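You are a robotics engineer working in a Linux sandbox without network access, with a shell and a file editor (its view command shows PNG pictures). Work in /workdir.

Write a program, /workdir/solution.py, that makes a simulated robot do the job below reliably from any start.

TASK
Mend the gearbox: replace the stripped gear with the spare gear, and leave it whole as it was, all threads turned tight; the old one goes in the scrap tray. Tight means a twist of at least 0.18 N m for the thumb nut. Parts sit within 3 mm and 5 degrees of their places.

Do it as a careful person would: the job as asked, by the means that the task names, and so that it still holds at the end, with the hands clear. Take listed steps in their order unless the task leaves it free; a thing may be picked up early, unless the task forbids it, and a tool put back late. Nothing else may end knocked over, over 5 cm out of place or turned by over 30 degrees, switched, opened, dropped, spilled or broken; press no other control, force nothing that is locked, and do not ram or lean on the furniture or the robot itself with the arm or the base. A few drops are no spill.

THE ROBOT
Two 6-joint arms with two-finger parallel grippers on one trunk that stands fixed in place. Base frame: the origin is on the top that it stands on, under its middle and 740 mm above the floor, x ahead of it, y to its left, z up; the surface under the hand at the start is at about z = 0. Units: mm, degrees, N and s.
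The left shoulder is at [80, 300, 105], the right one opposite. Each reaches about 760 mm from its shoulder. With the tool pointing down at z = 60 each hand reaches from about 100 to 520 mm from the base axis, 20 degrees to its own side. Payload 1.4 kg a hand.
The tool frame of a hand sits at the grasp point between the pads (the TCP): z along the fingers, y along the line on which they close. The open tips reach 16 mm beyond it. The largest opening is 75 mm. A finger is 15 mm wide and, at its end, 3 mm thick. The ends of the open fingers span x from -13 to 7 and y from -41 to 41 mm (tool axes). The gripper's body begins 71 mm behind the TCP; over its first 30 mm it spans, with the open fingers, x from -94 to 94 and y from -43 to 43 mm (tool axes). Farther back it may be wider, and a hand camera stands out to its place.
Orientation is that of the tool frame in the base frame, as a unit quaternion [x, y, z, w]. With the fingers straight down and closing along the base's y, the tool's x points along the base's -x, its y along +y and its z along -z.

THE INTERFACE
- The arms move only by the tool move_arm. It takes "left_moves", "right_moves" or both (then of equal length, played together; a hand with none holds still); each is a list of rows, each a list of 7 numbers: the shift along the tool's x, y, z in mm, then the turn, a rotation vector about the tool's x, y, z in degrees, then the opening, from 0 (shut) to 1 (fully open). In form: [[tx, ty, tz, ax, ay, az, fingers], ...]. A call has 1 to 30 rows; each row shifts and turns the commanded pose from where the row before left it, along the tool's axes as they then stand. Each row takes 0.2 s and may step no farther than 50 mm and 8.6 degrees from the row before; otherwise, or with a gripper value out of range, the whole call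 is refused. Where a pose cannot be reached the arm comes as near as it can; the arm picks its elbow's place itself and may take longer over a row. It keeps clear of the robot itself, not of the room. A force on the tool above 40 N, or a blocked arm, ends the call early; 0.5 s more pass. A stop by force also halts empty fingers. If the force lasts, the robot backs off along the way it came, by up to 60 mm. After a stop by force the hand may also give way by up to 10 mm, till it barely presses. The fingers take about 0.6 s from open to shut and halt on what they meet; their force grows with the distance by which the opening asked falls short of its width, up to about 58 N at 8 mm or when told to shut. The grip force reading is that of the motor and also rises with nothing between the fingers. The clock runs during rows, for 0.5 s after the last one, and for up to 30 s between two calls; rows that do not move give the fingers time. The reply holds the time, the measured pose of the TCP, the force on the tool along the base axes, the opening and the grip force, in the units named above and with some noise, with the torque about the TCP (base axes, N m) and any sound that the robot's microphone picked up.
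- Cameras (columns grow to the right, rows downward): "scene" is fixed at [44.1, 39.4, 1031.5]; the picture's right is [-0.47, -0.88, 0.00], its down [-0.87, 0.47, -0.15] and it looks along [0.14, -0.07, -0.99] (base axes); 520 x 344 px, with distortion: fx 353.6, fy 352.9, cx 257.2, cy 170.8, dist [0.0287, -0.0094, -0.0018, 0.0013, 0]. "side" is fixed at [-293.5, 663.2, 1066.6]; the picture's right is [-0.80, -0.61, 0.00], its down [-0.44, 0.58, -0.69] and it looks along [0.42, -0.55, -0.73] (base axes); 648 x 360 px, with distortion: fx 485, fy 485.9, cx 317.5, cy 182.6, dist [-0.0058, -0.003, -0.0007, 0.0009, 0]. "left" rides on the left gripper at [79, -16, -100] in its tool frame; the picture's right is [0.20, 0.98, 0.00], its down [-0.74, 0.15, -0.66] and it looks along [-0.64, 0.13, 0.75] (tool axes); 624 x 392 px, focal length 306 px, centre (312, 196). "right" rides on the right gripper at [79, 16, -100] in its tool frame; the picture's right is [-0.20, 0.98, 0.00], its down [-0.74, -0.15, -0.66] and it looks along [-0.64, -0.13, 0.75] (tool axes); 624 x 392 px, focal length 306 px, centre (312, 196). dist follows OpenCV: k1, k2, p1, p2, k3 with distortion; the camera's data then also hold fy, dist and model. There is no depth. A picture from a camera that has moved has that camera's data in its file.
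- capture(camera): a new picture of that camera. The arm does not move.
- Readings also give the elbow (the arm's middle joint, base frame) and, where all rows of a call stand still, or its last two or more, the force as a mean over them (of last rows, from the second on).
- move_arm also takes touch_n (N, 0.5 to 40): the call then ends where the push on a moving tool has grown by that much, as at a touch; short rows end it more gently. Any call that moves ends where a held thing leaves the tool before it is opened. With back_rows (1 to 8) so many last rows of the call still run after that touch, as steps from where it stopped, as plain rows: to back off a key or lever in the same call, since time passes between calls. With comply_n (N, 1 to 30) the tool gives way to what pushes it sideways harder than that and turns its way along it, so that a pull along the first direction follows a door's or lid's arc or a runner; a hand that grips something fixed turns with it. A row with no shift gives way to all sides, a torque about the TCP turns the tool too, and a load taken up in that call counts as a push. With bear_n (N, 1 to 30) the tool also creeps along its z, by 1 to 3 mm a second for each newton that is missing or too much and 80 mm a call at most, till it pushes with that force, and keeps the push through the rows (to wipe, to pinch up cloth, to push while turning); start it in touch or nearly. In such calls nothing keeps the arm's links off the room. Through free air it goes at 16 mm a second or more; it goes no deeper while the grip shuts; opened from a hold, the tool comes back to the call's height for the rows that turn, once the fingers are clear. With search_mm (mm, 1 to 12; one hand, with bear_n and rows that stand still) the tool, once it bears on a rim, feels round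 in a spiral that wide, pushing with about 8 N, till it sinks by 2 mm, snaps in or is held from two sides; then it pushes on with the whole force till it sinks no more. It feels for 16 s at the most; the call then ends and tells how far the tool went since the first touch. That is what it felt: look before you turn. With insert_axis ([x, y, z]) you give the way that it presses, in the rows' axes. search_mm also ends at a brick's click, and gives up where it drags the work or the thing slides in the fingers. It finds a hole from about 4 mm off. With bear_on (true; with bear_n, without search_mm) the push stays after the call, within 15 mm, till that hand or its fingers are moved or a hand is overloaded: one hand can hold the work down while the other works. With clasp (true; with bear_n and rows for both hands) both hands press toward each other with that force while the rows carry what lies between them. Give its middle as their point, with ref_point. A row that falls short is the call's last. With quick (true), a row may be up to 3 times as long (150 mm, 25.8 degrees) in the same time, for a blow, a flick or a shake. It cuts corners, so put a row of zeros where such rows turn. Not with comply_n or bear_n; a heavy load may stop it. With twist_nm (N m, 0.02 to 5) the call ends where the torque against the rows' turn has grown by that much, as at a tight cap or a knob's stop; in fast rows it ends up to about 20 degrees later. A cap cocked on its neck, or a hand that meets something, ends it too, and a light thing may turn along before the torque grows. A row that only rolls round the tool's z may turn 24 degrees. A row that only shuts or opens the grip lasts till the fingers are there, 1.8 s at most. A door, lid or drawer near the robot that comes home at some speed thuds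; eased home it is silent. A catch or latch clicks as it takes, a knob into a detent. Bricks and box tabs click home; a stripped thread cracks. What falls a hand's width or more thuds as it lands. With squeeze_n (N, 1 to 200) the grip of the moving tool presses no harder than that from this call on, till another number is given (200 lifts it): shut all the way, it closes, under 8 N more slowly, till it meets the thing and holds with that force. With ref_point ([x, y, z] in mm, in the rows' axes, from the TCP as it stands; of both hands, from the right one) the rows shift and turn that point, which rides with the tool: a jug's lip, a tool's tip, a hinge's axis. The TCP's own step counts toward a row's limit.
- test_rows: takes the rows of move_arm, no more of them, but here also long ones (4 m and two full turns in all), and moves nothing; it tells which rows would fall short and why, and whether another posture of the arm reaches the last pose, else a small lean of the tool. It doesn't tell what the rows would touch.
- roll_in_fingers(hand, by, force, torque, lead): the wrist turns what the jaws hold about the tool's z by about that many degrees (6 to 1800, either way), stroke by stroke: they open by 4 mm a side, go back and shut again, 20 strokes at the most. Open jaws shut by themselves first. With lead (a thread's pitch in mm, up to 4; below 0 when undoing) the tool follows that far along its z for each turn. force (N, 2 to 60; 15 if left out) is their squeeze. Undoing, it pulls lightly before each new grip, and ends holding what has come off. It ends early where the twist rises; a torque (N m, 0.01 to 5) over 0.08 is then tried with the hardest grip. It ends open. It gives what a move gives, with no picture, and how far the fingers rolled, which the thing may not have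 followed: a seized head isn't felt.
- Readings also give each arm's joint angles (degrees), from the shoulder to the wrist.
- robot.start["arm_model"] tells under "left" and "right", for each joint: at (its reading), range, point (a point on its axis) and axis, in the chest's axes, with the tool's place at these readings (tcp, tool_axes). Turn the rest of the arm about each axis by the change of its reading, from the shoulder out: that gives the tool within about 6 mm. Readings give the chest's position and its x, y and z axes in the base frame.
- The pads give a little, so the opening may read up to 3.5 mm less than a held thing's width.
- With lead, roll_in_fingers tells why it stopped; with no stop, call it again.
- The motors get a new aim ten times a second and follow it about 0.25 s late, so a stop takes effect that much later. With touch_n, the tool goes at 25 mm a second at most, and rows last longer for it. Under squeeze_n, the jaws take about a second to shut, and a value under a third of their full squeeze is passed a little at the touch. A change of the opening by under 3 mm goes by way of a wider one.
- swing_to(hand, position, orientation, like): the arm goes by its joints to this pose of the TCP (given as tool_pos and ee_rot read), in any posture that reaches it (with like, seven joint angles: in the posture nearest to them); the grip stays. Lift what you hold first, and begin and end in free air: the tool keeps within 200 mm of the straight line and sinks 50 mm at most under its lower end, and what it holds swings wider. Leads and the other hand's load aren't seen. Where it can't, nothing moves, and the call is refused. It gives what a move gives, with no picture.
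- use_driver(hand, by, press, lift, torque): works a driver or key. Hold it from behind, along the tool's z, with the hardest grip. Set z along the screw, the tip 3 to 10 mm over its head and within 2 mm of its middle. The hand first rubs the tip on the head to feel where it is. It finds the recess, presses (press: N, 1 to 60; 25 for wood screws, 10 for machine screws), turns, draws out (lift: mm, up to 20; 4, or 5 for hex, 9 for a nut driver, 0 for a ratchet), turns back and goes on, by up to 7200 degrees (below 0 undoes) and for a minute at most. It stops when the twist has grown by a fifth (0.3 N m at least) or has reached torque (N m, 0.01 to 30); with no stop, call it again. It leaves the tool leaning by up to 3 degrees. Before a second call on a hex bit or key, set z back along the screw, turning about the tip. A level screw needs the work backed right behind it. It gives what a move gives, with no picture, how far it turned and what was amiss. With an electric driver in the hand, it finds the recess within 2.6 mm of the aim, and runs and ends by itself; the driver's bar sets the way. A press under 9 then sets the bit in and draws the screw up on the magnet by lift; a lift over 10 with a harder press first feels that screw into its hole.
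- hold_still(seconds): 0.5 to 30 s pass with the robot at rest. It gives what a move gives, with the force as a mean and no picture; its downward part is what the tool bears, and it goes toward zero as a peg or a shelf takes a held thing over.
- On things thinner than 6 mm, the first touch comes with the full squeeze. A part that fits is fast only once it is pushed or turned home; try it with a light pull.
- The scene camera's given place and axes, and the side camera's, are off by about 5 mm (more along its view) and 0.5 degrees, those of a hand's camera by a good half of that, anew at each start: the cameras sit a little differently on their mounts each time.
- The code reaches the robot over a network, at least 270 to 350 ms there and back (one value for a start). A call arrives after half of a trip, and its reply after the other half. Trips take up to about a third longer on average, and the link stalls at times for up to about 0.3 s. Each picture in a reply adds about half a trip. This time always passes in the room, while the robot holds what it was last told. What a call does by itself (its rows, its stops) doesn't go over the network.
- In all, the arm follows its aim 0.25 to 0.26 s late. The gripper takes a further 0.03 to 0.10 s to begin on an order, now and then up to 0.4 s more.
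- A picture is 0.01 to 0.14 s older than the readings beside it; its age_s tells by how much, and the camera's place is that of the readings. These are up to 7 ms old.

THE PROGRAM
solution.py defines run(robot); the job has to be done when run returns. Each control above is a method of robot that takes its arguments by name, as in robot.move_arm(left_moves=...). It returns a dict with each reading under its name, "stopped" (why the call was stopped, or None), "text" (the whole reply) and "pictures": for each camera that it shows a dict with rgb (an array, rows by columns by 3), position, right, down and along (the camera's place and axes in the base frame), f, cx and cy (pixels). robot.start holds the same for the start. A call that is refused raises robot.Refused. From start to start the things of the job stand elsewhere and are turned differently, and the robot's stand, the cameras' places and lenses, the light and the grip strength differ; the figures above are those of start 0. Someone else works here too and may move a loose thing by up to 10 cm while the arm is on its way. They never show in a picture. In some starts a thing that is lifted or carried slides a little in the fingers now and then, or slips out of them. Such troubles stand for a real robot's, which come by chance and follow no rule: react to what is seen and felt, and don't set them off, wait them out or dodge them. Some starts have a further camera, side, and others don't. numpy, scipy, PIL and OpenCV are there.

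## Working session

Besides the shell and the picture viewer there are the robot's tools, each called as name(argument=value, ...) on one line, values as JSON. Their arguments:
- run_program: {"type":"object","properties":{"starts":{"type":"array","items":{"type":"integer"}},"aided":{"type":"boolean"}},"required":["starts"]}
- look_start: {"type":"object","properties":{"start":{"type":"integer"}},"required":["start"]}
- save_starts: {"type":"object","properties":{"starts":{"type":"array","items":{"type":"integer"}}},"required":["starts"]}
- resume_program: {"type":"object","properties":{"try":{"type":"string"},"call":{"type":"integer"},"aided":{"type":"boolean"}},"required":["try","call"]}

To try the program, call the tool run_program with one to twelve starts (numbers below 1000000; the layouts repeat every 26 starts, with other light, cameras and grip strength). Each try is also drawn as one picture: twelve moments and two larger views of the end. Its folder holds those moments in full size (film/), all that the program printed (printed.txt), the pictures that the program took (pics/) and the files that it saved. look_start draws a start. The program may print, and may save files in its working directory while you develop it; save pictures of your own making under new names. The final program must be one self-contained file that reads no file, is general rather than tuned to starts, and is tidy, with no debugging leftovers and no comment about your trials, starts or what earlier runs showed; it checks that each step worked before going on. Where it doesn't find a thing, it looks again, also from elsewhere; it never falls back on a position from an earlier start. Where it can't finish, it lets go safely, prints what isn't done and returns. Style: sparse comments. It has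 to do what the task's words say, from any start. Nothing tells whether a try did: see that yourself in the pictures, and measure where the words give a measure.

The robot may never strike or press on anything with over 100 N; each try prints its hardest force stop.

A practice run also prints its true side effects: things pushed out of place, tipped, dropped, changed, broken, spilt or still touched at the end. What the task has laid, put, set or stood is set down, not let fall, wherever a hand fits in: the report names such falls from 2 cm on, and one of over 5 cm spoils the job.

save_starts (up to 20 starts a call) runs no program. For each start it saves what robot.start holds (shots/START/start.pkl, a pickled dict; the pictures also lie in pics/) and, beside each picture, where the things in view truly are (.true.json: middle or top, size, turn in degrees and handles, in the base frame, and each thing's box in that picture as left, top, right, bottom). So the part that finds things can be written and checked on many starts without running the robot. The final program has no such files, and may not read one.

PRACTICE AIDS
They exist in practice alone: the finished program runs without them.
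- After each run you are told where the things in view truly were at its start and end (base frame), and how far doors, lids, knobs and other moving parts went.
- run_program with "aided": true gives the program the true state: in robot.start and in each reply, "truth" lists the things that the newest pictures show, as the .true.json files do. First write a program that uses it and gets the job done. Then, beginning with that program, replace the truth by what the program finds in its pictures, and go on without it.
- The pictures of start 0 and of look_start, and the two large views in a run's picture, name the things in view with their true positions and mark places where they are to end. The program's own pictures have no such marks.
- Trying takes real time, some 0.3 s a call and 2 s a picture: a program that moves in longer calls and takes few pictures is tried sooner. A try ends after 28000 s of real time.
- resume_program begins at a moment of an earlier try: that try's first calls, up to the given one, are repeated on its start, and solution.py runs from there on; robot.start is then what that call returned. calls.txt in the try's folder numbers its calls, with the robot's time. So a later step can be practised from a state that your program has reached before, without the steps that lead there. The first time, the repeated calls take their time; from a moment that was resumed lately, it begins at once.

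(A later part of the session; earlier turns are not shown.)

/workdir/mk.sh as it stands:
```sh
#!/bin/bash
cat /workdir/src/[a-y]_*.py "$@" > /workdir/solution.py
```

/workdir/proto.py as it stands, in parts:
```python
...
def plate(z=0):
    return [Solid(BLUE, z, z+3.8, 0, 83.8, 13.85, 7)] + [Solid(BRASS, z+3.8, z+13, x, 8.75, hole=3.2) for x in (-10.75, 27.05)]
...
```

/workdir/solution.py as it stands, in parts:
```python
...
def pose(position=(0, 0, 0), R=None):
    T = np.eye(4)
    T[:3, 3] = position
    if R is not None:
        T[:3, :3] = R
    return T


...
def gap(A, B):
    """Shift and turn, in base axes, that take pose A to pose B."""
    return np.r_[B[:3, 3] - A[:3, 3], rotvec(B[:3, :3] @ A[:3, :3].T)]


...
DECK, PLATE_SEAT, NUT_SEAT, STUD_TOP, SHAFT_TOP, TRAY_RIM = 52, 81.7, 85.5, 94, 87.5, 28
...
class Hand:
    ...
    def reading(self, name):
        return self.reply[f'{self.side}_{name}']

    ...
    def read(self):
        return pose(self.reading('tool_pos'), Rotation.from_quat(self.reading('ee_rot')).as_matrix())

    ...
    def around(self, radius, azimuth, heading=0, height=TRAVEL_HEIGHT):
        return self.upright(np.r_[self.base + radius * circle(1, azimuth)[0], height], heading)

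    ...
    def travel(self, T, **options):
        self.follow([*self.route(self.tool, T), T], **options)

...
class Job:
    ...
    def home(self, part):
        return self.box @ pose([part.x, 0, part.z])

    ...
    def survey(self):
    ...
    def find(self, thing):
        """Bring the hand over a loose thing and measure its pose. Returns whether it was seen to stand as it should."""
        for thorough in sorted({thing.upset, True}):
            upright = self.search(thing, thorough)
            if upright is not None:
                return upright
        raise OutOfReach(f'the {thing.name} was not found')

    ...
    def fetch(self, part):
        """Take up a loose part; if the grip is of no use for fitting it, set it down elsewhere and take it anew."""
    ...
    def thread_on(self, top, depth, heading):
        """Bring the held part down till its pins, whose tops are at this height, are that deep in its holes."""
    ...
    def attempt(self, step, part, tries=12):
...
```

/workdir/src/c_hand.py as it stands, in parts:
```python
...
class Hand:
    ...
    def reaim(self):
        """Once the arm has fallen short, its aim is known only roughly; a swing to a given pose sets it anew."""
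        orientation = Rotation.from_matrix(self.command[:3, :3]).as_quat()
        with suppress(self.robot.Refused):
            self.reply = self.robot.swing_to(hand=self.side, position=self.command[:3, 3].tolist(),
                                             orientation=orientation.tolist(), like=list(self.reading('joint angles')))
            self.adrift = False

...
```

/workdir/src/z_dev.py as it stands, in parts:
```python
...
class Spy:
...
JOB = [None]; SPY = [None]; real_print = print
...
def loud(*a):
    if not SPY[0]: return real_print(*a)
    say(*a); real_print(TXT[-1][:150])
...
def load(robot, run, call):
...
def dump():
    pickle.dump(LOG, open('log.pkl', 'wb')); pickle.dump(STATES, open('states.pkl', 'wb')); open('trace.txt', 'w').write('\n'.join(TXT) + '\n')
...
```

```bash
cd /workdir && sed -n 520,1023p src/d_job.py
```

```text
            falls = [E[2, 3] + 300 * self.over_gearbox(apply(E, part), 8).any() for E in way]
            unreachable = any(norm(E[:2, 3] - hand.base) <= REST_RADIUS or abs(hand.heading(E)) >= WRIST_TURN
                              for E in way[1:-1])
            return sum(fall * norm(gap(A, B)) for fall, A, B in zip(falls, way, way[1:])) + 1e6 * unreachable

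        ways = [hand.route(hand.tool, T)]
        for end, other, order in ((hand.tool, T, 1), (T, hand.tool, -1)):
            if self.over_gearbox(end[:3, 3], 12):
                for direction in circle(8, bearing(self.box[:2, 0])):
                    leg = [pose([*(distance * direction), 0]) @ end for distance in range(0, 130, 20)]
                    leg = leg[:1 + sum(skim(E)[2, 3] > skim(leg[-1])[2, 3] + 5 for E in leg)]
                    ways.append((leg[:-1] + hand.route(leg[-1], other))[::order])
        way = min(([skim(E) for E in way] for way in ways), key=risk)
        way = [skim(hand.stance(skim(E))[0]) for E in swivel(hand.tool, way[0]) + way + swivel(T, way[-1])[::-1]]
        heights = maximum_filter1d([E[2, 3] for E in way], 3)
        hand.follow([*(raised(E, height - E[2, 3]) for E, height in zip(way, heights)), T], step=25)

    def height(self):
        return (self.hand.tool @ self.hand.hold)[2, 3]

    def close_on(self, part, width=None, wider=3.5):
        hand, width = self.hand, width or part.width
        hand.grip(0, squeeze_n=SQUEEZE)
        if not -min(3.5, width / 2) < hand.width + 1 - width < wider:
            hand.grip(width + 15)
            raise Trouble(f'no grip on the {part.name}')
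        hand.held, hand.hold, hand.span = part, inv(hand.tool) @ part.pose, max(width, hand.width)
        part.upset, part.failed_grasps = True, []

    def let_go(self):
        hand = self.hand
        part, hand.held = hand.held, None
        part.pose = hand.tool @ hand.hold
        hand.grip(hand.span + 15)

    def lower(self, T, limit):
        """Go down from T till the held part stands on something, but no more than limit."""
        hand, top = self.hand, T[2, 3]
        while hand.tool[2, 3] > top - limit:
            before = hand.tool[2, 3]
            hand.move(raised(T, before - top - 7), step=2.5)
            if hand.tool[2, 3] > before - 1.5:
                hand.move(raised(T, hand.tool[2, 3] - top - 2))
                return
        raise Trouble(f'there is nothing under the {hand.held.name} to set it on')

    def set_down(self, place):
        """Lower the held part onto this place. Returns whether it got down to the table."""
        hand, part = self.hand, self.hand.held
        tilt, way = self.laying(part, hand.hold, hand.span)
        self.carry(raised(place @ way[0], 34))
        if not tilt and self.check_hold(hand.look()):
            way = self.laying(part, hand.hold, hand.span)[1]
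        if way[1:]:
            hand.move(*[raised(place @ E, 14) for E in way], step=12, turn=5)
            hand.hold = inv(way[-1])
        self.lower(raised(place @ way[-1], 14), 45)
        return hand.tool[2, 3] < way[-1][2, 3] + 10 + slant(way[-1] @ DOWN) / 8

    def park(self):
        hand, part = self.hand, self.hand.held
        for _ in range(3):
            place = self.free_spot()
            with suppress(OutOfReach):
                if self.set_down(place):
                    break
            self.bare[norm(GRID - place[:2, 3], axis=2) < 40] = 0
        else:
            raise Trouble(f'the {part.name} could not be set down')
        self.let_go()
        back = hand.tool @ pose([0, 0, -20])
        hand.go_toward(back, raised(back, 15))
        if slant(part.pose) < 10:
            self.recognise(part, hand.look(), part.pose)

    def approach(self, part):
        """The best heading and lean at which the arm gets to a part that stands upright, or None."""
        hand, headings = self.hand, self.roomiest(part.pose[:2, 3], part)
        room, points = self.room(part, wary=False), hand_points(part.width + 15)
        if part is self.plate:
            usual = self.plate_heading(part.pose)
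            headings += [heading for heading in wrap(usual + np.array([0, 180])) if abs(heading) < 105]
            headings.sort(key=lambda heading: abs(wrap(heading - usual, 180)) + abs(wrap(heading - usual)) / 6)
        for lean, heading in product((0, 15, -15, 30, -30, 36), headings):
            T = self.grasp_pose(part, part.pose, heading, lean)
            with suppress(OutOfReach):
                if self.clearances(room, hand.stance(T)[0], points).min() > 3 and hand.reaches(T):
                    return heading, lean
        return None

    def take_up(self, part, way):
        hand, T = self.hand, self.grasp_pose(part, part.pose, *way)
        part.failed_grasps.append(T)
        hand.travel(hand.above(T, 50), opening=(part.width + 15) / 75)
        for height, tolerance in ((20, 1), (0, .6), (0, .6)):
            view = hand.look()
            match = (self.measure(part, view, [4, 4, 3, .3, .3, 3], 14)
                     or self.measure(part, view, [4, 4, 3, 6, 6, 3], 14))
            shaded = not height and match.share > .4
            if not (match or shaded):
                raise Trouble(f'the {part.name} is no longer where it was seen')
            T = self.grasp_pose(part, part.pose, *way)
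            hand.settle(hand.above(T, height), tolerance)
        self.close_on(part)
        hand.move(hand.above(T, 25), step=8)
        self.check_hold(hand.look())

    def any_grasp(self, part):
        """For a part that lies anyhow: the tool's pose in its frame, the hold that results, and the width; or None."""
        hand, room, options = self.hand, self.room(part, wary=False), []
        grasps = [grasp for solid in part.solids for grasp in solid.grasps()]
        for (jaws, width), roll, skew, lift in product(grasps, range(0, 360, 10), (0, -20, 20), (0, 3, 6)):
            square, wide = raised(part.pose @ jaws @ pose(R=rot([0, roll, 0])), lift), hand_points(width + 15)
            T = square @ pose(R=rot([skew, 0, 0])) @ pose(-PAD)
            if slant(T @ DOWN) > 55 or not self.off_table(T, wide, 1):
                continue
            tool, hold = inv(part.pose) @ T, pose(PAD) @ inv(square) @ part.pose
            fingers = np.vstack([apply(tool, wide), apply(inv(hold), hand_points(width + 5))])
            fingers = fingers[norm(fingers - jaws[:3, 3], axis=1) < 50]
            pads = [apply(tool, [PAD + [0, k * (width / 2 - 1.5), z] for z in range(-10, 5, 2)]) for k in (1, -1)]
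            if self.fits(room, T, wide) and all(map(part.contains, pads)) and not part.contains(fingers):
                cost = max(10, self.laying(part, hold, width)[0]) + lift ** 2 + abs(skew) - width / 2
                cost += 250 * self.crowding(room, T, wide) ** 3 + slant(T @ DOWN) / 8 + 50 * max(0, -T[2, 0])
                cost += 30 * sum(norm(gap(T, failed)[3:]) < 40 for failed in part.failed_grasps)
                options.append((cost, tool, hold, width))
        options = (grasp for grasp in cheapest(options)
                   if all(hand.attains(hand.above(part.pose @ grasp[0], height)) for height in (0, 60)))
        return next((grasp for grasp in islice(options, 25) if hand.reaches(part.pose @ grasp[0])), None)

    def any_shove(self, part):
        """The tool's way for pushing a part out of a corner, and the opening; spread fingers keep it between them."""
        hand, room, options = self.hand, self.room(part, wary=False), []
        X, middle = apply(part.pose, part.points), apply(part.pose, part.middle)
        axes = circle(8, bearing(self.box[:2, 0]))
        leans = [np.eye(3)] + [rot([*(lean * axis), 0]) for lean in (20, 35) for axis in axes]
        directions = circle(24, bearing((part.pose if part is self.plate else self.box)[:2, 0]))
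        for (x, y), aside, height in product(directions, (0, -7, 7), (7, 10)):
            ahead, tip = np.array([x, y, 0]), np.r_[middle[:2] + [-y * aside, x * aside], height]
            freedom = [self.clearances(room, pose(far * ahead), X).clip(0, 30).mean() for far in (0, 25, 50, 70)]
            in_line = X[(np.abs(np.cross(X - tip, ahead)[:, 2]) < 6) & (X[:, 2] > height)]
            gain = np.mean(freedom[1:]) - freedom[0]
            if gain < 1 or not len(in_line):
                continue
            tip += ahead * (((in_line - tip) @ ahead).min() - 14)
            stances = [(turn, 0) for turn in range(0, 360, 30)]
            stances += [(turn, .4 * part.patch.width) for turn in (0, 180) if not aside]
            for lean, (turn, spread) in product(leans, stances):
                R, points = lean @ (spin(bearing(ahead) + turn) @ DOWN)[:3, :3], hand_points(spread)
                way = [pose(tip + distance * ahead, R) @ pose([0, 0, -14]) for distance in range(0, 81, 20)]
                clear = abs(hand.heading(way[0])) < WRIST_TURN and all(self.fits(room, T, points, .5) for T in way)
                if clear and not part.contains(apply(inv(part.pose) @ way[0], points)):
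                    cost = 250 * max(self.crowding(room, T, points) for T in way) ** 3 + slant(way[0] @ DOWN) / 4
                    options.append((cost + abs(aside) + height - 3 * gain + 60 * (not spread), way, spread))
        options = ((way, spread) for way, spread in cheapest(options) if all(map(hand.attains, way)))
        for way, spread in islice(options, 15):
            if all(map(hand.reaches, way[::4])):
                return way, spread
        raise OutOfReach(f'the {part.name} lies where the fingers do not get at it')

    def shove(self, part):
        hand, (way, spread) = self.hand, self.any_shove(part)
        hand.travel(hand.above(way[0], 115), opening=spread / 75)
        hand.follow([hand.above(way[0], 25)], step=15)
        self.sight()
        hand.settle(hand.above(way[0], 12), 2, 4)
        hand.move(*way, step=5, touch_n=24)
        hand.go_toward(nudged(hand.tool, np.r_[gap(way[1], way[0])[:3] / 2, 0, 0, 0]), hand.above(hand.tool, 40))
        part.pose, part.upset = nudged(part.pose, gap(way[1], way[-1])), True

    def rescue(self, part):
        """Take a part that has fallen over or into a tight place, and set it down in the open, nearer to upright."""
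        hand, back, grasp = self.hand, pose([0, 0, -22]), self.any_grasp(part)
        if grasp is None:
            return self.shove(part)
        tool, hold, width = grasp
        part.failed_grasps.append(part.pose @ tool)
        height = next((z for z in (110, 85, 60) if hand.attains(hand.above(part.pose @ tool @ back, z))), 35)
        hand.travel(hand.above(part.pose @ tool @ back, height), opening=(width + 15) / 75)
        hand.follow([hand.above(part.pose @ tool @ back, 10)], step=15)
        for _ in range(2):
            if hand.settle(part.pose @ tool @ back, 1.5, 4) > 8:
                raise Trouble(f'the hand does not get to the {part.name}')
            if not self.track(part, hand.look()):
                raise Trouble(f'the {part.name} is no longer where it was seen')
        if hand.settle(part.pose @ tool @ pose([0, 0, -11]), 1.5, 3) < 5:
            hand.settle(raised(part.pose @ tool, -1.5), 1.2, 3)
        self.close_on(part, width, wider=12)
        hand.hold = hand.hold @ tool @ hold
        hand.move(hand.above(hand.tool, 25), step=8)
        self.park()

    def set_right(self, part):
        """See that a loose part stands on the table where the fingers get at it. Returns the approach."""
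        for _ in range(7):
            way = self.find(part) and part.pose[2, 3] < 20 and len(part.failed_grasps) % 3 < 2 and self.approach(part)
            if way:
                return way
            self.rescue(part)
        raise Trouble(f'the {part.name} could not be set upright')

    def fetch(self, part):
        """Take up a loose part; if the grip is of no use for fitting it, set it down elsewhere and take it anew."""
        for _ in range(3):
            self.take_up(part, self.set_right(part))
            turn, tilt = self.misgrip()
            if part is self.old or abs(turn) < 35 and tilt < 8:
                return
            self.park()
        raise Trouble(f'there is no good grip on the {part.name}')

    def take_out(self, part):
        hand = self.hand
        T = self.grasp_pose(part, part.pose, self.crosswise)
        hand.travel(raised(T, 22), opening=(part.width + 13) / 75)
        self.sight()
        hand.settle(raised(T, 12), 1)
        hand.settle(T, .6)
        self.sight()
        hand.settle(T, .6)
        self.close_on(part)
        lift = STUD_TOP + 10 - part.pose[2, 3]
        hand.move(*[raised(T, height) for height in np.linspace(0, lift, int(lift / 4))[1:]], step=3)
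        if self.height() < STUD_TOP + 1:
            hand.move(T, step=3)
            raise Trouble(f'the {part.name} sticks')
        part.fitted = False
        self.check_hold(self.sight()[0])

    def pick(self, part):
        if not part.fitted:
            self.fetch(part)
        elif part in self.nuts:
            self.unscrew(part)
        else:
            self.take_out(part)

    # ------------------------------------------------------------ the thumb nuts

    def stroke(self, nut, first, last, press=0, **options):
        """Swing the hand round the nut from one heading to another; a nut that is held follows its thread."""
        hand = self.hand
        lead = PITCH / 360 if hand.held else 0
        way = [self.grasp_pose(nut, raised(nut.pose, lead * (heading - first) - press), heading)
               for heading in np.linspace(first, last, int(abs(last - first) / 17) + 2)[1:]]
        stopped = hand.move(*way, turn=20, quick=True, **options)
        reached = hand.heading(hand.tool) if stopped else last
        nut.pose = raised(nut.pose, max(lead * (reached - first), NUT_SEAT - nut.pose[2, 3]))
        return reached, stopped

    def grip_nut(self, nut, heading):
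        hand = self.hand
        hand.travel(raised(self.grasp_pose(nut, nut.pose, heading), 20), opening=(nut.width + 16) / 75)
        self.sight()
        hand.settle(raised(self.grasp_pose(nut, nut.pose, heading), 12), 2.5)
        self.close_round(nut, heading)

    def close_round(self, nut, heading):
        if self.hand.settle(self.grasp_pose(nut, nut.pose, heading), 1.2) > 3.5:
            raise Trouble('the fingers do not get round the thumb nut')
        self.close_on(nut)

    def regrip(self, nut, first, last):
        hand = self.hand
        hand.held = None
        hand.move(self.grasp_pose(nut, nut.pose, first))
        hand.grip(nut.width + 16)
        self.stroke(nut, first, last, press=-1)
        self.close_round(nut, last)

    def pull_off(self, nut, heading):
        for pull, rise in ((11, 4.5), (18, 9)):
            self.hand.move(self.grasp_pose(nut, raised(nut.pose, pull), heading), step=6)
            if self.height() < nut.pose[2, 3] + rise:
                return False
        nut.fitted = False
        return True

    def unscrew(self, nut):
        """At the end of its thread the nut stops turning and has to be pulled off."""
        self.grip_nut(nut, -STROKE)
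        for _ in range(16):
            near_end = nut.pose[2, 3] > NUT_SEAT + 3
            heading, _ = self.stroke(nut, -STROKE, STROKE, **(dict(twist_nm=.2) if near_end else {}))
            if near_end and self.pull_off(nut, heading):
                return
            self.regrip(nut, heading, -STROKE)
        raise Trouble('a thumb nut does not come off')

    def tighten(self, nut, start):
        """Turn on in small steps with the full grip. The twist that is read includes the wrist's friction."""
        hand, twists = self.hand, np.zeros(0)
        hand.grip(0, squeeze_n=200)
        for heading in np.arange(start - 3, max(start - 52, -STROKE - 5), -3):
            hand.move(self.grasp_pose(nut, nut.pose, heading))
            twists = np.r_[twists, hand.reading('wrist_torque')[2]]
            if twists[-1] > .7 or (twists > .3).sum() > 6 and (twists > .45).sum() > 1:
                return True
        return False

    def screw(self, nut, heading):
        hand = self.hand
        for _ in range(16):
            press = 2 if nut.pose[2, 3] > NUT_SEAT + 4 else 0
            heading, stopped = self.stroke(nut, heading, -STROKE, press, twist_nm=.25)
            if stopped and self.tighten(nut, heading):
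                hand.move(self.grasp_pose(nut, nut.pose, hand.heading(hand.tool)))
                return
            self.regrip(nut, hand.heading(hand.tool), STROKE)
            heading = STROKE
        raise Trouble('a thumb nut does not get tight')

    # ------------------------------------------------------------ fitting

    def over_place(self, height, heading, offset=(0, 0)):
        part = self.hand.held
        goal = self.box @ pose([part.x + offset[0], offset[1], height])
        return goal @ inv(self.hand.hold) if part is self.plate else self.grasp_pose(part, goal, heading)

    def thread_on(self, top, depth, heading):
        """Bring the held part down till its pins, whose tops are at this height, are that deep in its holes."""
        hand, part = self.hand, self.hand.held
        holes = [[x - part.x, 0, 0] for x in STUDS] if part is self.plate else [[0, 0, 0]]
        self.carry(self.over_place(top + 12, heading))
        for offset in [(0, 0), (0, 0), *(1.3 * circle(5))]:
            for clear in (12, 8):
                self.check_hold(self.sight()[0])
                hand.settle(self.over_place(top + clear, heading, offset), .8, 4, points=apply(hand.hold, holes))
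            if not self.check_hold(self.sight()[0]):
                raise Trouble(f'the {part.name} was not recognised in the fingers')
            for _ in range(14):
                height = self.height()
                if height < top - depth:
                    part.pose, part.fitted = raised(self.home(part), height - part.z), True
                    return
                off = hand.miss(self.over_place(height, heading, offset), apply(hand.hold, holes))
                step = .6 if height > top and height - top < 3 * off else 2.2
                hand.correct(self.over_place(height - min(step, 7 - hand.strain()), heading, offset), step=2)
            hand.move(self.over_place(top + 12, heading), step=4)
        raise Trouble(f'the {part.name} does not go onto its pins')

    def push(self, heading, depth=8):
        """Lower the held part toward its seat till it gets there or meets something."""
        seat = self.hand.held.z
        while True:
            before = self.height()
            self.hand.move(self.over_place(max(before - depth, seat - 5), heading), step=2.5)
            if self.height() < seat + 1 or self.height() > before - 1.5:
                return self.height() < seat + 1.5

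    def mesh(self, heading):
        """Twist the gear to and fro under a light push till it has sunk into the teeth on both sides."""
        turn, first_mesh, on_teeth = 0, 0, DECK + 7.2
        for following in (5, 10, 15, 8, 0, -5, -10, -15, -22, -12, 0, 12, 22, 10, 0):
            if self.push(heading + turn) or self.height() > DECK + 11 and self.push(heading + turn, depth=18):
                break
            on_teeth = max(on_teeth, min(self.height(), DECK + 11) - 2.5)
            if self.height() > on_teeth:
                first_mesh = following
            turn = following
            self.hand.move(self.over_place(self.height() - 6, heading + turn), turn=1.5)
        self.hand.move(self.over_place(DECK - 3, heading + first_mesh), turn=2)

    # ------------------------------------------------------------ the steps

    def remove(self, part):
        if part.fitted:
            self.pick(part)
            self.park()
        else:
            self.set_right(part)

    def above_tray(self, height):
        """The pose at which the held part is this high over the tray's middle."""
        hand, middle = self.hand, self.tray.pose[:3, 3]
        T = hand.stance(hand.upright(middle + [0, 0, hand.held.grip + height], 0))[0]
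        T[:2, 3] += middle[:2] - apply(T @ hand.hold, [0, 0, 13])[:2]
        return T

    def in_tray(self):
        return (self.hand.look().plan('brown', 18) & self.over_tray(GRID)).sum() * GRID_STEP ** 2 > 500

    def scrap(self, gear):
        self.find(self.tray)
        if gear.fitted or not self.in_tray():
            self.pick(gear)
            self.lay_in_tray()
        self.hand.draw_in()
        self.idle.rest()

    def lay_in_tray(self):
        hand = self.hand
        for _ in range(3):
            self.idle.make_way(self.tray.pose[:2, 3])
            self.carry(self.above_tray(45))
            if self.measure(self.tray, hand.look(), [6, 6, 4, .3, .3, 4], 20):
                break
            self.find(self.tray)
        else:
            raise Trouble('the scrap tray is no longer where it was seen')
        T = self.above_tray(24)
        hand.move(raised(T, 21), T)
        self.lower(T, 40)
        if self.height() > self.tray.pose[2, 3] + 22:
            hand.move(raised(T, 40))
            raise Trouble('the stripped gear does not go down into the tray')
        self.let_go()
        hand.move(raised(hand.tool, 60))
        if not self.in_tray():
            raise Trouble('the stripped gear is not in the tray')

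    def install(self, part):
        heading = self.crosswise
        if part.fitted and self.seated(part):
            return
        self.pick(part)
        if part is self.plate:
            self.thread_on(STUD_TOP, 3, heading)
            self.push(heading)
        else:
            self.thread_on(SHAFT_TOP, 4, heading)
            self.mesh(heading)
        if not self.leave_seated(part):
            raise Trouble(f'the {part.name} is not down on its seat')

    def fasten(self, nut):
        if nut.fitted:
            heading = STROKE
            self.grip_nut(nut, heading)
        else:
            heading = self.crosswise
            self.fetch(nut)
            self.thread_on(STUD_TOP, 1.5, heading)
        self.screw(nut, heading)
        if not self.leave_seated(nut):
            if nut.fitted:
                self.unscrew(nut)
            raise Trouble('a thumb nut got tight above its seat')

    def recover(self, part):
        """Get the hand empty and clear, and find out whether the part is on the gearbox."""
        hand = self.hand
        if hand.held and hand.held.fitted:
            self.let_go()
        if hand.held:
            self.park()
        else:
            hand.grip(part.width + 15)
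            with suppress(OutOfReach):
                hand.go_toward(hand.above(hand.tool, 25))
            self.on_pin(part)

    def attempt(self, step, part, tries=12):
        hemmed_in = False
        for count in range(tries):
            try:
                if count:
                    self.recover(part)
                if hemmed_in:
                    self.stand_back()
                    self.overviews()
                return step(part)
            except Trouble as trouble:
                hemmed_in = isinstance(trouble, OutOfReach)
                print(f'{trouble}; {"trying again" if count < tries - 1 else "giving up"}')
        raise Trouble(f'the {part.name} could not be handled')

    def mend(self):
        steps = [*((self.remove, nut, 'take off a thumb nut') for nut in self.nuts),
                 (self.remove, self.plate, 'lift off the bearing plate'),
                 (self.scrap, self.old, 'scrap the stripped gear'),
                 (self.install, self.spare, 'fit the spare gear'),
                 (self.install, self.plate, 'put the bearing plate back'),
                 *((self.fasten, nut, 'tighten a thumb nut') for nut in self.nuts[::-1])]
        try:
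            self.survey()
            for part in self.things:
                if part.fitted:
                    part.pose = self.home(part)
            while steps:
                self.attempt(*steps[0][:2])
                steps.pop(0)
        except Trouble as trouble:
            print(f'Stopped: {trouble}. Not done: {", ".join(step[2] for step in steps)}.')
        if self.hand:
            self.withdraw()

    def withdraw(self):
        hand = self.hand
        with suppress(Trouble):
            if hand.held:
                self.recover(hand.held)
        with suppress(Trouble):
            if hand.held:
                self.lower(hand.tool, 160)
        try:
            if hand.held:
                self.let_go()
            hand.rest()
        except Trouble as trouble:
            print(f'The hand could not be withdrawn: {trouble}.')


def run(robot):
    Job(robot).mend()
```

```bash
cd /workdir && cat src/z_dev.py src/zz_t2.py src/zz_probe.py src/zz_drop.py; diff -ru old/src_v3 src | grep -v '^ ' | head -150
```

```text
import pickle, os, sys, time, traceback
np.set_printoptions(precision=2, suppress=True, linewidth=200)
LOG = []; TXT = []
class Spy:
    def __init__(s, robot):
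        s.r = robot; s.start = robot.start; s.Refused = robot.Refused; s.calls = 0; s.truth = robot.start.get('truth'); s.clock = robot.start['clock']
    def __getattr__(s, name):
        def call(**kw):
            r = getattr(s.r, name)(**kw); s.calls += 1; s.clock = r.get('clock', s.clock)
            if r.get('truth'): s.truth = r['truth']
            e = dict(call=s.calls, name=name, kw=kw, r={k: v for k, v in r.items() if k != 'pictures'}, where=[f.name for f in traceback.extract_stack()[-16:-1] if f.name != 'g'])
            if r.get('pictures'): e['r']['pictures'] = {k: dict(p, rgb=cv2.imencode('.png', p['rgb'])[1]) for k, p in r['pictures'].items()}
            j = JOB[0]
            if j and j.hand:
                h = next((h for h in j.hands if h.side == kw.get('camera')), j.hand)
                if name == 'capture': e.update(tool=h.tool, mount=h.mount, width=h.width, table=h.table, box=j.box, hold=h.hold, held=h.held and j.things.index(h.held), parts=[(p.pose, p.fitted) for p in j.things])
            LOG.append(e)
            extra = [l for l in r['text'].split('\n') if l and not l.startswith(('left_', 'right_', 'chest', 'clock', 'stops so', 'right joints', 'left joints'))]
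            if extra and name not in ('capture', 'test_rows'): (say if any(w in str(extra) for w in ('twist', 'torque grew', 'left the tool')) else loud)('  !!', extra)
            return r
        return call
JOB = [None]; SPY = [None]; real_print = print
def say(*a): TXT.append(' '.join(map(str, (f'[{SPY[0].calls} {SPY[0].clock:.0f}s]', *a))))
def loud(*a):
    if not SPY[0]: return real_print(*a)
    say(*a); real_print(TXT[-1][:150])
print = loud
def true(name, near=None):
    ts = [t for t in SPY[0].truth or [] if t['name'] == name]
    if near is not None: ts.sort(key=lambda t: norm(np.array(t['centre'][:2]) - near[:2]))
    return ts and (ts[0]['centre'], ts[0]['yaw'], ts[0]['tilt'])
def trace(cls, name, show, before=None):
    f = getattr(cls, name)
    def g(self, *a, **k):
        if before and SPY[0]: before(self, *a, **k)
        r = f(self, *a, **k); s = SPY[0] and show(self, r, *a, **k)
        if s is not None: say(name, *s)
        return r
    g.__name__ = name
    setattr(cls, name, g)
def snapshot(job):
    ix = lambda o, L: next((i for i, p in enumerate(L) if p is o), None)
    return pickle.dumps(dict(hands=[{k: v for k, v in h.__dict__.items() if k not in ('kin', 'robot', 'reply', 'held')} | dict(kin=h.kin.__dict__, held=ix(h.held, job.things), reply={k: v for k, v in h.reply.items() if k != 'pictures'}) for h in job.hands],
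        hand=ix(job.hand, job.hands), parts=[{k: v for k, v in p.__dict__.items() if k not in ('model', 'solids', 'points', 'middle', 'colours', 'patch')} for p in job.things], rest={k: v for k, v in job.__dict__.items() if isinstance(v, (np.ndarray, int, float, str, tuple))} | dict(cameras=job.cameras)))
def save(job):
    os.makedirs('states', exist_ok=True); import zlib
    open(f'states/{SPY[0].calls}.pkl', 'wb').write(zlib.compress(snapshot(job))); STATES[SPY[0].calls] = zlib.compress(snapshot(job))
STATES = {}
def load(robot, run, call):
    import zlib
    st = pickle.loads(zlib.decompress(pickle.load(open(f'/workdir/runs/{run}/states.pkl', 'rb'))[call])); shot = pickle.load(open('/workdir/shots/0/start.pkl', 'rb'))
    class R: start = shot
    job = Job(R); job.robot = robot
    for h, d in zip(job.hands, st['hands']):
        h.kin.__dict__.update(d.pop('kin')); h.__dict__.update(d); h.robot = robot; h.held = None if h.held is None else job.things[h.held]
    job.hand = None if st['hand'] is None else job.hands[st['hand']]
    for p, d in zip(job.things, st['parts']): p.__dict__.update({k: v for k, v in d.items() if k not in ('patch', 'width', 'grip')})
    job.__dict__.update(st['rest'])
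    return job
def save(job):
    import zlib; STATES[SPY[0].calls] = zlib.compress(snapshot(job))
def dump():
    pickle.dump(LOG, open('log.pkl', 'wb')); pickle.dump(STATES, open('states.pkl', 'wb')); open('trace.txt', 'w').write('\n'.join(TXT) + '\n')
def begin(label):
    def before(s, *a, **k): save(s); say('==', label, *[p.name for p in a if isinstance(p, Thing)])
    return before
for name in ('remove', 'scrap', 'install', 'fasten', 'recover', 'park', 'find', 'screw', 'rescue'): trace(Job, name, lambda *a, **k: None, begin(name))
trace(Job, 'sight', lambda s, r, *a, **k: (f'{r[1].share:.2f} {r[1].count}', r[1].x))
trace(Job, 'measure', lambda s, r, p, *a, **k: (p.name, bool(r), f'{r.share:.2f} {r.count}', r.x, *([] if p.pose is None else [p.pose[:3, 3], f'tilt {slant(p.pose):.1f}', true(p.name, p.pose[:3, 3])])))
trace(Hand, 'settle', lambda s, r, *a, **k: (f'{r:.2f}', s.lag))
trace(Hand, 'check_camera', lambda s, r: (s.mount[:3, 3], s.table))
trace(Job, 'close_on', lambda s, r, p, *a, **k: (p.name, s.hand.width, s.hand.reading('grasp_force'), s.hand.hold[:3, 3]))
trace(Job, 'stroke', lambda s, r, n, *a, **k: s.hand.held and ((s.hand.tool @ s.hand.hold)[:3, 3] - n.pose[:3, 3], s.hand.reading('wrist_force'), s.hand.reading('wrist_torque')[2], s.hand.width))
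trace(Job, 'pull_off', lambda s, r, n, h: (r, (s.hand.tool @ s.hand.hold)[:3, 3] - n.pose[:3, 3], true('thumb nut', n.pose[:3, 3])))
trace(Job, 'tighten', lambda s, r, n, h: (r, round(h), round(s.hand.heading(s.hand.tool)), s.hand.reading('wrist_torque')[2], n.pose[2, 3].round(1)))
trace(Job, 'push', lambda s, r, h, depth=8: (r, round(h), depth, s.height().round(1), s.hand.reading('wrist_force')))
trace(Job, 'thread_on', lambda s, r, *a: (s.height().round(1), s.hand.reading('wrist_force')))
trace(Job, 'lower', lambda s, r, *a: (apply(s.hand.tool @ s.hand.hold, s.hand.held.points)[:, 2].min().round(1), s.hand.reading('wrist_force'), s.hand.tool[:3, 3], f'{slant(s.hand.tool @ DOWN):.0f}'))
trace(Job, 'free_spot', lambda s, r, *a: (r[:3, 3], round(s.laying(s.hand.held, s.hand.hold, s.hand.span)[0])))
trace(Job, 'make_out', lambda s, r, p, point: (p.name, r, point, *([apply(p.pose, p.middle), round(slant(p.pose)), true(p.name, p.pose[:3, 3])] if r else [])))
trace(Job, 'track', lambda s, r, p, v: (r, apply(p.pose, p.middle), true(p.name, p.pose[:3, 3])))
trace(Job, 'inverted', lambda s, r, p, v: (p.name, true(p.name, p.pose[:3, 3])) if r else None)
trace(Job, 'in_tray', lambda s, r: (r,))
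trace(Job, 'any_shove', lambda s, r, p: (apply(inv(s.box), r[0][0][:3, 3]), apply(inv(s.box), r[0][-1][:3, 3]), round(slant(r[0][0] @ DOWN)), r[1], s.hand.solve(r[0][0])))
trace(Job, 'any_grasp', lambda s, r, p: r and (f'w {r[2]:.0f} lean {slant(p.pose @ r[0] @ DOWN):.0f} cam {(p.pose @ r[0])[2, 0]:.1f} heading {s.hand.heading(p.pose @ r[0]):.0f}', apply(inv(r[1]), PAD), s.hand.solve(p.pose @ r[0])))
trace(Job, 'approach', lambda s, r, p: (p.pose[:2, 3], r))
trace(Job, 'survey', lambda s, r: (s.box[:2, 3], bearing(s.box[:2, 0]).round(1), s.spare.pose[:2, 3], s.tray.pose[:2, 3], s.hand.errors))
def run(robot):
    robot = SPY[0] = Spy(robot); job = JOB[0] = Job(robot)
    try: job.mend(); loud('end')
    except Exception as e: loud('CRASH', repr(e), [(f.name, f.lineno) for f in traceback.extract_tb(e.__traceback__)][-3:]); say(traceback.format_exc())
    finally: dump()
def revive(robot, run, call):
    """State at an arbitrary call: the last saved one, with the commands since replayed."""
    first = max(s for s in pickle.load(open(f'/workdir/runs/{run}/states.pkl', 'rb')) if s <= call); job = load(robot, run, first)
    for e in pickle.load(open(f'/workdir/runs/{run}/log.pkl', 'rb'))[first:call]:
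        if 'parts' in e:
            for p, (T, f) in zip(job.things, e['parts']): p.pose, p.fitted = T, f
        for h in job.hands:
            if e['name'] == 'move_arm' and h.side + '_moves' in e['kw']:
                h.reply = e['r']
                for row in e['kw'][h.side + '_moves']: h.command = h.command @ delta(np.array(row[:6])); h.opening = row[6]
                if e['r']['stopped']: h.command = h.read
    return job


def run(robot):
    shot = pickle.load(open('/workdir/shots/454/start.pkl', 'rb'))
    robot = SPY[0] = Spy(robot); robot.start = {**shot, **robot.start, 'pictures': shot['pictures']}
    job = JOB[0] = Job(robot)
    for nut in job.nuts: nut.fitted = False
    try:
        job.survey()
        job.plate.pose, job.old.pose = job.home(job.plate), job.home(job.old)
        job.nuts[0].pose = pose([234, -12, 0]); job.find(job.nuts[0]); job.nuts[1].upset = True; job.nuts[1].pose = pose([300, -160, 0])
        job.attempt(job.remove, job.nuts[1], 3); loud('found', job.nuts[1].pose[:3, 3])
        job.fetch(job.nuts[1]); job.thread_on(STUD_TOP, 1.5, job.crosswise); loud('end')
    except Exception as e: loud('CRASH', repr(e), [(f.name, f.lineno) for f in traceback.extract_tb(e.__traceback__)][-3:])
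    finally: dump()


def run(robot):
    robot = SPY[0] = Spy(robot); job = JOB[0] = Job(robot)
    try:
        job.survey()
        for p in job.things:
            if p.fitted: p.pose = job.home(p)
        hand = job.hand
        try: job.grip_nut(job.nuts[0], -STROKE); job.let_go(); hand.move(raised(hand.tool, 30))
        except Trouble as t:
            real_print(t, hand.errors[:6], hand.lag, hand.reading('joint angles'), [l for l in hand.reply['text'].split('\n') if 'reach' in l])
        hand.travel(hand.around(150, 0))
        points = hand_points(0)
        for radius in (55, 74):
          for lean in (35, 45, 55, 65):
            line = f'r{radius} lean{lean}'
            for side in (-40, 0, 40):
                line += f' | {side} '
                for roll in range(-120, 121, 30):
                    R = rot([*(lean * circle(1, 90 + side)[0]), 0]) @ (spin(roll + side) @ DOWN)[:3, :3]
                    T = pose([60 + radius, -300, 8], R) @ pose([0, 0, -14])
                    if not job.off_table(T, points, 1): line += 't'; continue
                    if not hand.attains(T): line += '-'; continue
                    aims = [hand.solve(E) for E in (T @ pose([0, 0, -60]), T)]
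                    if aims[0] is None: line += '?'; continue
                    way = [hand.command, *map(hand.kin.forward, (*np.linspace(hand.joints(hand.command), aims[0], 3)[1:], aims[1]))]
                    rows = [[*np.round(gap(pose(), inv(A) @ B), 1).tolist(), 0] for A, B in zip(way, way[1:])]
                    line += 'O' if 'every row' in robot.test_rows(right_moves=rows)['text'] else 'x'
            real_print(line)
    finally: dump()


import random
DROP = dict(left=None, high=True, count={})
LIMIT = {'thumb nut': 4, 'spare gear': 2, 'bearing plate': 2, 'stripped gear': 1}
_getattr = Spy.__getattr__
def __getattr__(s, name):
    call = _getattr(s, name)
    if name != 'move_arm': return call
    def move(**kw):
        job = JOB[0]; h = job.hand; key = h and h.side + '_moves'
        if h and not h.held: DROP['left'] = None
        if not (h and DROP['left'] is not None and key in kw and h.held and not h.held.fitted and kw[key][-1][6] == 0): return call(**kw)
        rows, T = [list(r) for r in kw[key]], h.command
        for k, row in enumerate(rows):
            T = T @ delta(row[:6]); X = (h.tool @ inv(h.read) @ T @ h.hold)[:3, 3]
            if (X[2] > 50) == DROP['high']: DROP['left'] -= 1
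            if DROP['left'] < 0: break
        else: return call(**kw)
        DROP['left'] = None; name = h.held.name; k = max(k - 1, 0); DROP['count'][name] = DROP['count'].get(name, 0) + 1
        rows = (rows + [[0] * 7] * 6)[:min(k + 6, 30)]; rows = [list(r) for r in rows]
        for row in rows[k:k + 2]: row[6] = (h.width + 4) / 75
        r = call(**{**kw, key: rows}); r = dict(s.hold_still(seconds=2)); s.capture(camera='scene')
        others = [t.pose[:3, 3] if not t.fitted else job.home(t)[:3, 3] for t in job.things if t.name == name and t is not h.held and t.pose is not None]
        ts = [t for t in s.truth if t['name'] == name and all(norm(t['centre'][:2] - o[:2]) > 16 for o in others)]
        loud('DROP', name, apply(inv(job.box), X).round().astype(int), '->', *([apply(inv(job.box), ts[0]['centre']).round().astype(int), ts[0]['tilt']] if ts else ['unseen']))
        r['stopped'] = 'the held thing left the tool'
        return r
    return move
Spy.__getattr__ = __getattr__
def arm(job, T):
    name = job.hand.held.name
    if DROP['count'].get(name, 0) < LIMIT[name] and 'rescue' not in [f.name for f in traceback.extract_stack()] and random.random() < .6:
        DROP.update(high=True, left=random.randint(0, 14))
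trace(Job, 'carry', lambda *a: None, arm)
_run = run
def run(robot):
    random.seed(int(robot.start['pictures']['scene']['rgb'].sum()))
    _run(robot)
diff -ru old/src_v3/c_hand.py src/c_hand.py
--- old/src_v3/c_hand.py	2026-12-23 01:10:30.546003829 +0000
+++ src/c_hand.py	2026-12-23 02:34:14.902457926 +0000
@@ -4,6 +4,7 @@
+ARM_FOOT = (40, 105)
@@ -13,7 +14,7 @@
-        self.command, self.opening, self.lag = self.read, 1., np.zeros(6)
+        self.command, self.opening, self.lag, self.adrift = self.read, 1., np.zeros(6), False
@@ -84,6 +85,13 @@
+    def close_in(self, T):
+        return norm(T[:2, 3] - self.base) < REST_RADIUS - 10
+
+    def above(self, T, height):
+        """T, raised; close to the arm's base, where there is no room overhead, drawn back along the fingers."""
+        return T @ pose([0, 0, height / min(T[2, 2], -.6)]) if self.close_in(T) else raised(T, height)
+
@@ -101,7 +109,7 @@
-            aims = [self.stance(E)[1] + self.lag for E in (raised(T, 100), *around)]
+            aims = [self.stance(E)[1] + self.lag for E in (self.above(T, 100), self.above(T, 35), *around)]
@@ -125,6 +133,7 @@
+            self.adrift |= short
@@ -186,7 +195,7 @@
-        stops = [np.array([norm(T[:2, 3] - self.base), self.azimuth(T[:3, 3]),
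+        stops = [np.array([max(norm(T[:2, 3] - self.base), REST_RADIUS), self.azimuth(T[:3, 3]),
@@ -202,8 +211,26 @@
+    def reaim(self):
+        """Once the arm has fallen short, its aim is known only roughly; a swing to a given pose sets it anew."""
+        orientation = Rotation.from_matrix(self.command[:3, :3]).as_quat()
+        with suppress(self.robot.Refused):
+            self.reply = self.robot.swing_to(hand=self.side, position=self.command[:3, 3].tolist(),
+                                             orientation=orientation.tolist(), like=list(self.reading('joint angles')))
+            self.adrift = False
+
+    def back_off(self):
+        if self.close_in(self.tool):
+            self.go_toward(self.above(self.tool, 60))
+
-        self.follow([*self.route(self.tool, T), T], **options)
+        self.back_off()
+        way = self.route(self.tool, T)
+        if self.adrift:
+            self.follow(way, **options)
+            self.reaim()
+            way = []
+        self.follow([*way, T], **options)
diff -ru old/src_v3/d_job.py src/d_job.py
--- old/src_v3/d_job.py	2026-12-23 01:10:30.546168679 +0000
+++ src/d_job.py	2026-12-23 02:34:14.903942777 +0000
@@ -88,8 +88,9 @@
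-        by_base = np.any([np.abs(norm(GRID - hand.base, axis=2) - 95) < 35 for hand in self.hands], 0)
-        return np.float32((depth > 0) * (250 if wary else np.where(by_base, 15, 10 + 2 * depth)))
+        offset = GRID - np.where(GRID[..., 1:] > 0, *(hand.base for hand in self.hands))
+        by_base, on_foot = np.abs(norm(offset, axis=2) - 88) < 42, (np.abs(offset) < ARM_FOOT).all(2)
+        return np.float32((depth > 0) * (250 if wary else np.where(by_base, 15 * on_foot, 10 + 2 * depth)))
@@ -506,6 +507,7 @@
+        hand.back_off()
@@ -598,7 +600,7 @@
-        for lean, heading in product((0, 15, -15, 30, -30), headings):
+        for lean, heading in product((0, 15, -15, 30, -30, 36), headings):
@@ -608,7 +610,7 @@
-        hand.travel(raised(T, 50), opening=(part.width + 15) / 75)
+        hand.travel(hand.above(T, 50), opening=(part.width + 15) / 75)
@@ -617,9 +619,9 @@
-            hand.settle(raised(T, height), tolerance)
+            hand.settle(hand.above(T, height), tolerance)
-        hand.move(raised(T, 25), step=8)
+        hand.move(hand.above(T, 25), step=8)
@@ -641,7 +643,7 @@
-                   if all(hand.attains(raised(part.pose @ grasp[0], height)) for height in (0, 60)))
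+                   if all(hand.attains(hand.above(part.pose @ grasp[0], height)) for height in (0, 60)))
@@ -676,12 +678,12 @@
-        hand.travel(raised(way[0], 115), opening=spread / 75)
-        hand.follow([raised(way[0], 25)], step=15)
+        hand.travel(hand.above(way[0], 115), opening=spread / 75)
+        hand.follow([hand.above(way[0], 25)], step=15)
-        hand.settle(raised(way[0], 12), 2, 4)
+        hand.settle(hand.above(way[0], 12), 2, 4)
-        hand.go_toward(nudged(hand.tool, np.r_[gap(way[1], way[0])[:3] / 2, 0, 0, 0]), raised(hand.tool, 40))
+        hand.go_toward(nudged(hand.tool, np.r_[gap(way[1], way[0])[:3] / 2, 0, 0, 0]), hand.above(hand.tool, 40))
@@ -691,9 +693,9 @@
-        height = next((z for z in (110, 85, 60) if hand.attains(raised(part.pose @ tool @ back, z))), 35)
-        hand.travel(raised(part.pose @ tool @ back, height), opening=(width + 15) / 75)
-        hand.follow([raised(part.pose @ tool @ back, 10)], step=15)
+        height = next((z for z in (110, 85, 60) if hand.attains(hand.above(part.pose @ tool @ back, z))), 35)
+        hand.travel(hand.above(part.pose @ tool @ back, height), opening=(width + 15) / 75)
+        hand.follow([hand.above(part.pose @ tool @ back, 10)], step=15)
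@@ -703,7 +705,7 @@
-        hand.move(raised(hand.tool, 25), step=8)
+        hand.move(hand.above(hand.tool, 25), step=8)
@@ -963,7 +965,7 @@
-                hand.go_toward(raised(hand.tool, 25))
+                hand.go_toward(hand.above(hand.tool, 25))
diff -ru old/src_v3/zz_probe.py src/zz_probe.py
--- old/src_v3/zz_probe.py	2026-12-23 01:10:30.546594159 +0000
+++ src/zz_probe.py	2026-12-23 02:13:27.603740539 +0000
@@ -1,22 +1,31 @@
-    hand = Hand(robot, 'right')
-    Hand(robot, 'left').rest()
-    hand.draw_in()
-    out = []
-    for azimuth in (70, 101, 118):
-      hand.travel(hand.around(130, azimuth))
-      line = f'{azimuth}'
-      for z in (55, 145):
-        line += f' | z{z}'
-        for radius in (135, 145, 155):
-            line += f' r{radius} '
-            for heading in range(-105, 106, 30):
-                T = hand.around(radius, azimuth, heading, z)
-                aims = [hand.stance(E)[1] for E in (hand.around(130, azimuth, heading), T)]
-                way = [hand.command, *map(hand.kin.forward, (*np.linspace(hand.joints(hand.command), aims[0], 3)[1:], aims[1]))]
-                rows = [[*np.round(gap(pose(), inv(A) @ B), 1).tolist(), 1] for A, B in zip(way, way[1:])]
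-                line += '.' if 'every row' in robot.test_rows(right_moves=rows)['text'] else 'X'
-      out.append(line)
-    print('\n'.join(out))
+    robot = SPY[0] = Spy(robot); job = JOB[0] = Job(robot)
+    try:
+        job.survey()
+        for p in job.things:
+            if p.fitted: p.pose = job.home(p)
+        hand = job.hand
+        try: job.grip_nut(job.nuts[0], -STROKE); job.let_go(); hand.move(raised(hand.tool, 30))
+        except Trouble as t:
+            real_print(t, hand.errors[:6], hand.lag, hand.reading('joint angles'), [l for l in hand.reply['text'].split('\n') if 'reach' in l])
+        hand.travel(hand.around(150, 0))
+        points = hand_points(0)
+        for radius in (55, 74):
+          for lean in (35, 45, 55, 65):
+            line = f'r{radius} lean{lean}'
+            for side in (-40, 0, 40):
+                line += f' | {side} '
+                for roll in range(-120, 121, 30):
+                    R = rot([*(lean * circle(1, 90 + side)[0]), 0]) @ (spin(roll + side) @ DOWN)[:3, :3]
+                    T = pose([60 + radius, -300, 8], R) @ pose([0, 0, -14])
+                    if not job.off_table(T, points, 1): line += 't'; continue
+                    if not hand.attains(T): line += '-'; continue
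+                    aims = [hand.solve(E) for E in (T @ pose([0, 0, -60]), T)]
+                    if aims[0] is None: line += '?'; continue
+                    way = [hand.command, *map(hand.kin.forward, (*np.linspace(hand.joints(hand.command), aims[0], 3)[1:], aims[1]))]
+                    rows = [[*np.round(gap(pose(), inv(A) @ B), 1).tolist(), 0] for A, B in zip(way, way[1:])]
+                    line += 'O' if 'every row' in robot.test_rows(right_moves=rows)['text'] else 'x'
+            real_print(line)
+    finally: dump()
```

```bash
cd /workdir && ls runs/056_start487 && cat runs/056_start487/printed.txt | head -40; sed -n 148,172p runs/056_start487/calls.txt | cut -c1-170; ls -d runs/06* runs/05[6-9]*; ls shots/487; cat shots/487/pics/*scene*.true.json | head -c 2500
```

```text
calls.txt
film
film.png
pics
printed.txt
solution.py
the thumb nut slipped out of the fingers; trying again
the thumb nut lies where the fingers do not get at it; trying again
the thumb nut lies where the fingers do not get at it; trying again
the thumb nut lies where the fingers do not get at it; trying again
the thumb nut lies where the fingers do not get at it; trying again
the thumb nut lies where the fingers do not get at it; trying again
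the thumb nut lies where the fingers do not get at it; trying again
the thumb nut lies where the fingers do not get at it; trying again
the thumb nut lies where the fingers do not get at it; trying again
the thumb nut lies where the fingers do not get at it; trying again
the thumb nut lies where the fingers do not get at it; trying again
the thumb nut lies where the fingers do not get at it; giving up
Stopped: the thumb nut could not be handled. Not done: take off a thumb nut, lift off the bearing plate, scrap the stripped gear, fit the spare gear, put the bearing plate back, tighten a thumb nut, tighten a thumb nut.
148 321.6 s move_arm
149 323.3 s move_arm
150 328.1 s move_arm
151 329.4 s move_arm
152 331.8 s move_arm
153 333.1 s move_arm
154 334.7 s move_arm
155 340.0 s move_arm
156 340.4 s capture
157 343.3 s move_arm
158 343.7 s capture
159 346.9 s move_arm
160 347.2 s capture
161 349.9 s move_arm
162 354.0 s move_arm
163 354.4 s capture
164 355.0 s capture
165 360.1 s move_arm
166 360.5 s capture
167 364.1 s move_arm
168 364.5 s capture
169 367.5 s move_arm
170 367.9 s capture
171 368.6 s capture
172 371.8 s move_arm
runs/056_start486
runs/056_start487
runs/056_start488
runs/056_start489
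runs/056_start490
runs/056_start491
runs/056_start492
runs/056_start493
runs/056_start494
runs/056_start495
runs/056_start496
runs/056_start497
runs/057_start491
runs/058_start491
runs/059_start491
runs/060_start491
pics
start.pkl
{"time_s": 0.0, "things": [{"name": "motor pinion", "centre": [330.0, -193.0, 61.0], "size": [24.0, 23.0, 17.0], "yaw": -90.0, "tilt": 0, "foot_top_z": [52.0, 69.0]}, {"name": "output gear", "centre": [330.0, -264.0, 66.0], "size": [57.0, 57.0, 28.0], "yaw": -90.0, "tilt": 0, "foot_top_z": [52.0, 80.0], "box": [140, 177, 161, 198]}, {"name": "spare gear", "centre": [414.0, -256.0, 14.0], "size": [48.0, 48.0, 28.0], "yaw": -7.0, "tilt": 0, "foot_top_z": [0.0, 28.0], "box": [136, 208, 153, 226]}, {"name": "bearing plate", "centre": [330.0, -237.0, 87.0], "size": [168.0, 28.0, 13.0], "yaw": -90.0, "tilt": 0, "foot_top_z": [81.0, 94.0], "box": [128, 174, 188, 209]}, {"name": "thumb nut", "centre": [330.0, -165.0, 92.0], "size": [25.0, 25.0, 14.0], "yaw": -90.0, "tilt": 0, "foot_top_z": [85.0, 99.0], "box": [177, 198, 187, 208]}, {"name": "thumb nut", "centre": [330.0, -309.0, 92.0], "size": [25.0, 25.0, 14.0], "yaw": -90.0, "tilt": 0, "foot_top_z": [85.0, 99.0], "box": [128, 175, 136, 185]}, {"name": "stripped gear", "centre": [330.0, -226.0, 66.0], "size": [48.0, 48.0, 28.0], "yaw": -90.0, "tilt": 0, "foot_top_z": [52.0, 80.0], "box": [154, 184, 170, 203]}, {"name": "scrap", "top": [177.0, -84.0, 4.0], "size": [114.0, 94.0], "yaw": -94.0}, {"name": "gearbox leaflet", "centre": [562.0, -233.0, 133.0], "size": [420.0, 193.0, 265.0], "yaw": -90.0, "tilt": 0, "foot_top_z": [0.0, 265.0], "box": [-6, 225, 215, 345]}, {"name": "scrap tray", "centre": [177.0, -84.0, 14.0], "size": [120.0, 100.0, 28.0], "yaw": -94.0, "tilt": 0, "foot_top_z": [0.0, 28.0], "box":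 [211, 139, 264, 189]}, {"name": "tool block", "centre": [440.0, 640.0, 35.0], "size": [190.0, 70.0, 70.0], "yaw": -90.0, "tilt": 0, "foot_top_z": [0.0, 70.0], "box": [415, 337, 435, 345]}, {"name": "track roller", "centre": [325.0, 685.0, 12.0], "size": [24.0, 24.0, 23.0], "yaw": -90.0, "tilt": 0, "foot_top_z": [0.0, 23.0], "box": [474, 327, 488, 339]}, {"name": "track roller", "centre": [260.0, 680.0, 12.0], "size": [24.0, 24.0, 23.0], "yaw": -90.0, "tilt": 0, "foot_top_z": [0.0, 23.0], "box": [482, 303, 496, 315]}, {"name": "box of circlips", "centre": [700.0, -588.0, 37.0], "size": [100.0, 70.0, 74.0], "yaw": -92.0, "tilt": 0, "foot_top_z": [0.0, 74.0], "box": [-5, 251, 7, 285]}]}
```

```bash
cd /workdir && cat > src/zz_t2.py <<'EOF'


def run(robot):
    shot = pickle.load(open('/workdir/shots/487/start.pkl', 'rb'))
    robot = SPY[0] = Spy(robot); robot.start = {**shot, **robot.start, 'pictures': shot['pictures']}
    job = JOB[0] = Job(robot)
    for nut in job.nuts: nut.fitted = False
    try:
        job.survey()
        job.plate.pose, job.old.pose = job.home(job.plate), job.home(job.old)
        job.nuts[0].pose = pose([336, -88, 0]); job.find(job.nuts[0]); job.nuts[1].upset = True; job.nuts[1].pose = pose([250, -309, 0])
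        hand = job.hand
        hand.travel(hand.around(200, 0))
        loud('before', gap(hand.command, hand.read), hand.reading('joint angles'))
        hand.reaim(); loud('after', hand.adrift, gap(hand.command, hand.read), hand.reading('joint angles'), hand.reply['text'][:60])
        hand.travel(hand.around(220, 10)); loud('moved', gap(hand.command, hand.read))
        job.attempt(job.remove, job.nuts[1], 3); loud('found', job.nuts[1].pose[:3, 3])
        job.fetch(job.nuts[1]); job.thread_on(STUD_TOP, 1.5, job.crosswise); loud('end')
    except Exception as e: loud('CRASH', repr(e), [(f.name, f.lineno) for f in traceback.extract_tb(e.__traceback__)][-3:])
    finally: dump()
EOF
./mk.sh src/z_dev.py src/zz_t2.py && python -c "import ast;ast.parse(open('solution.py').read())"
```

```text
(no output)
```

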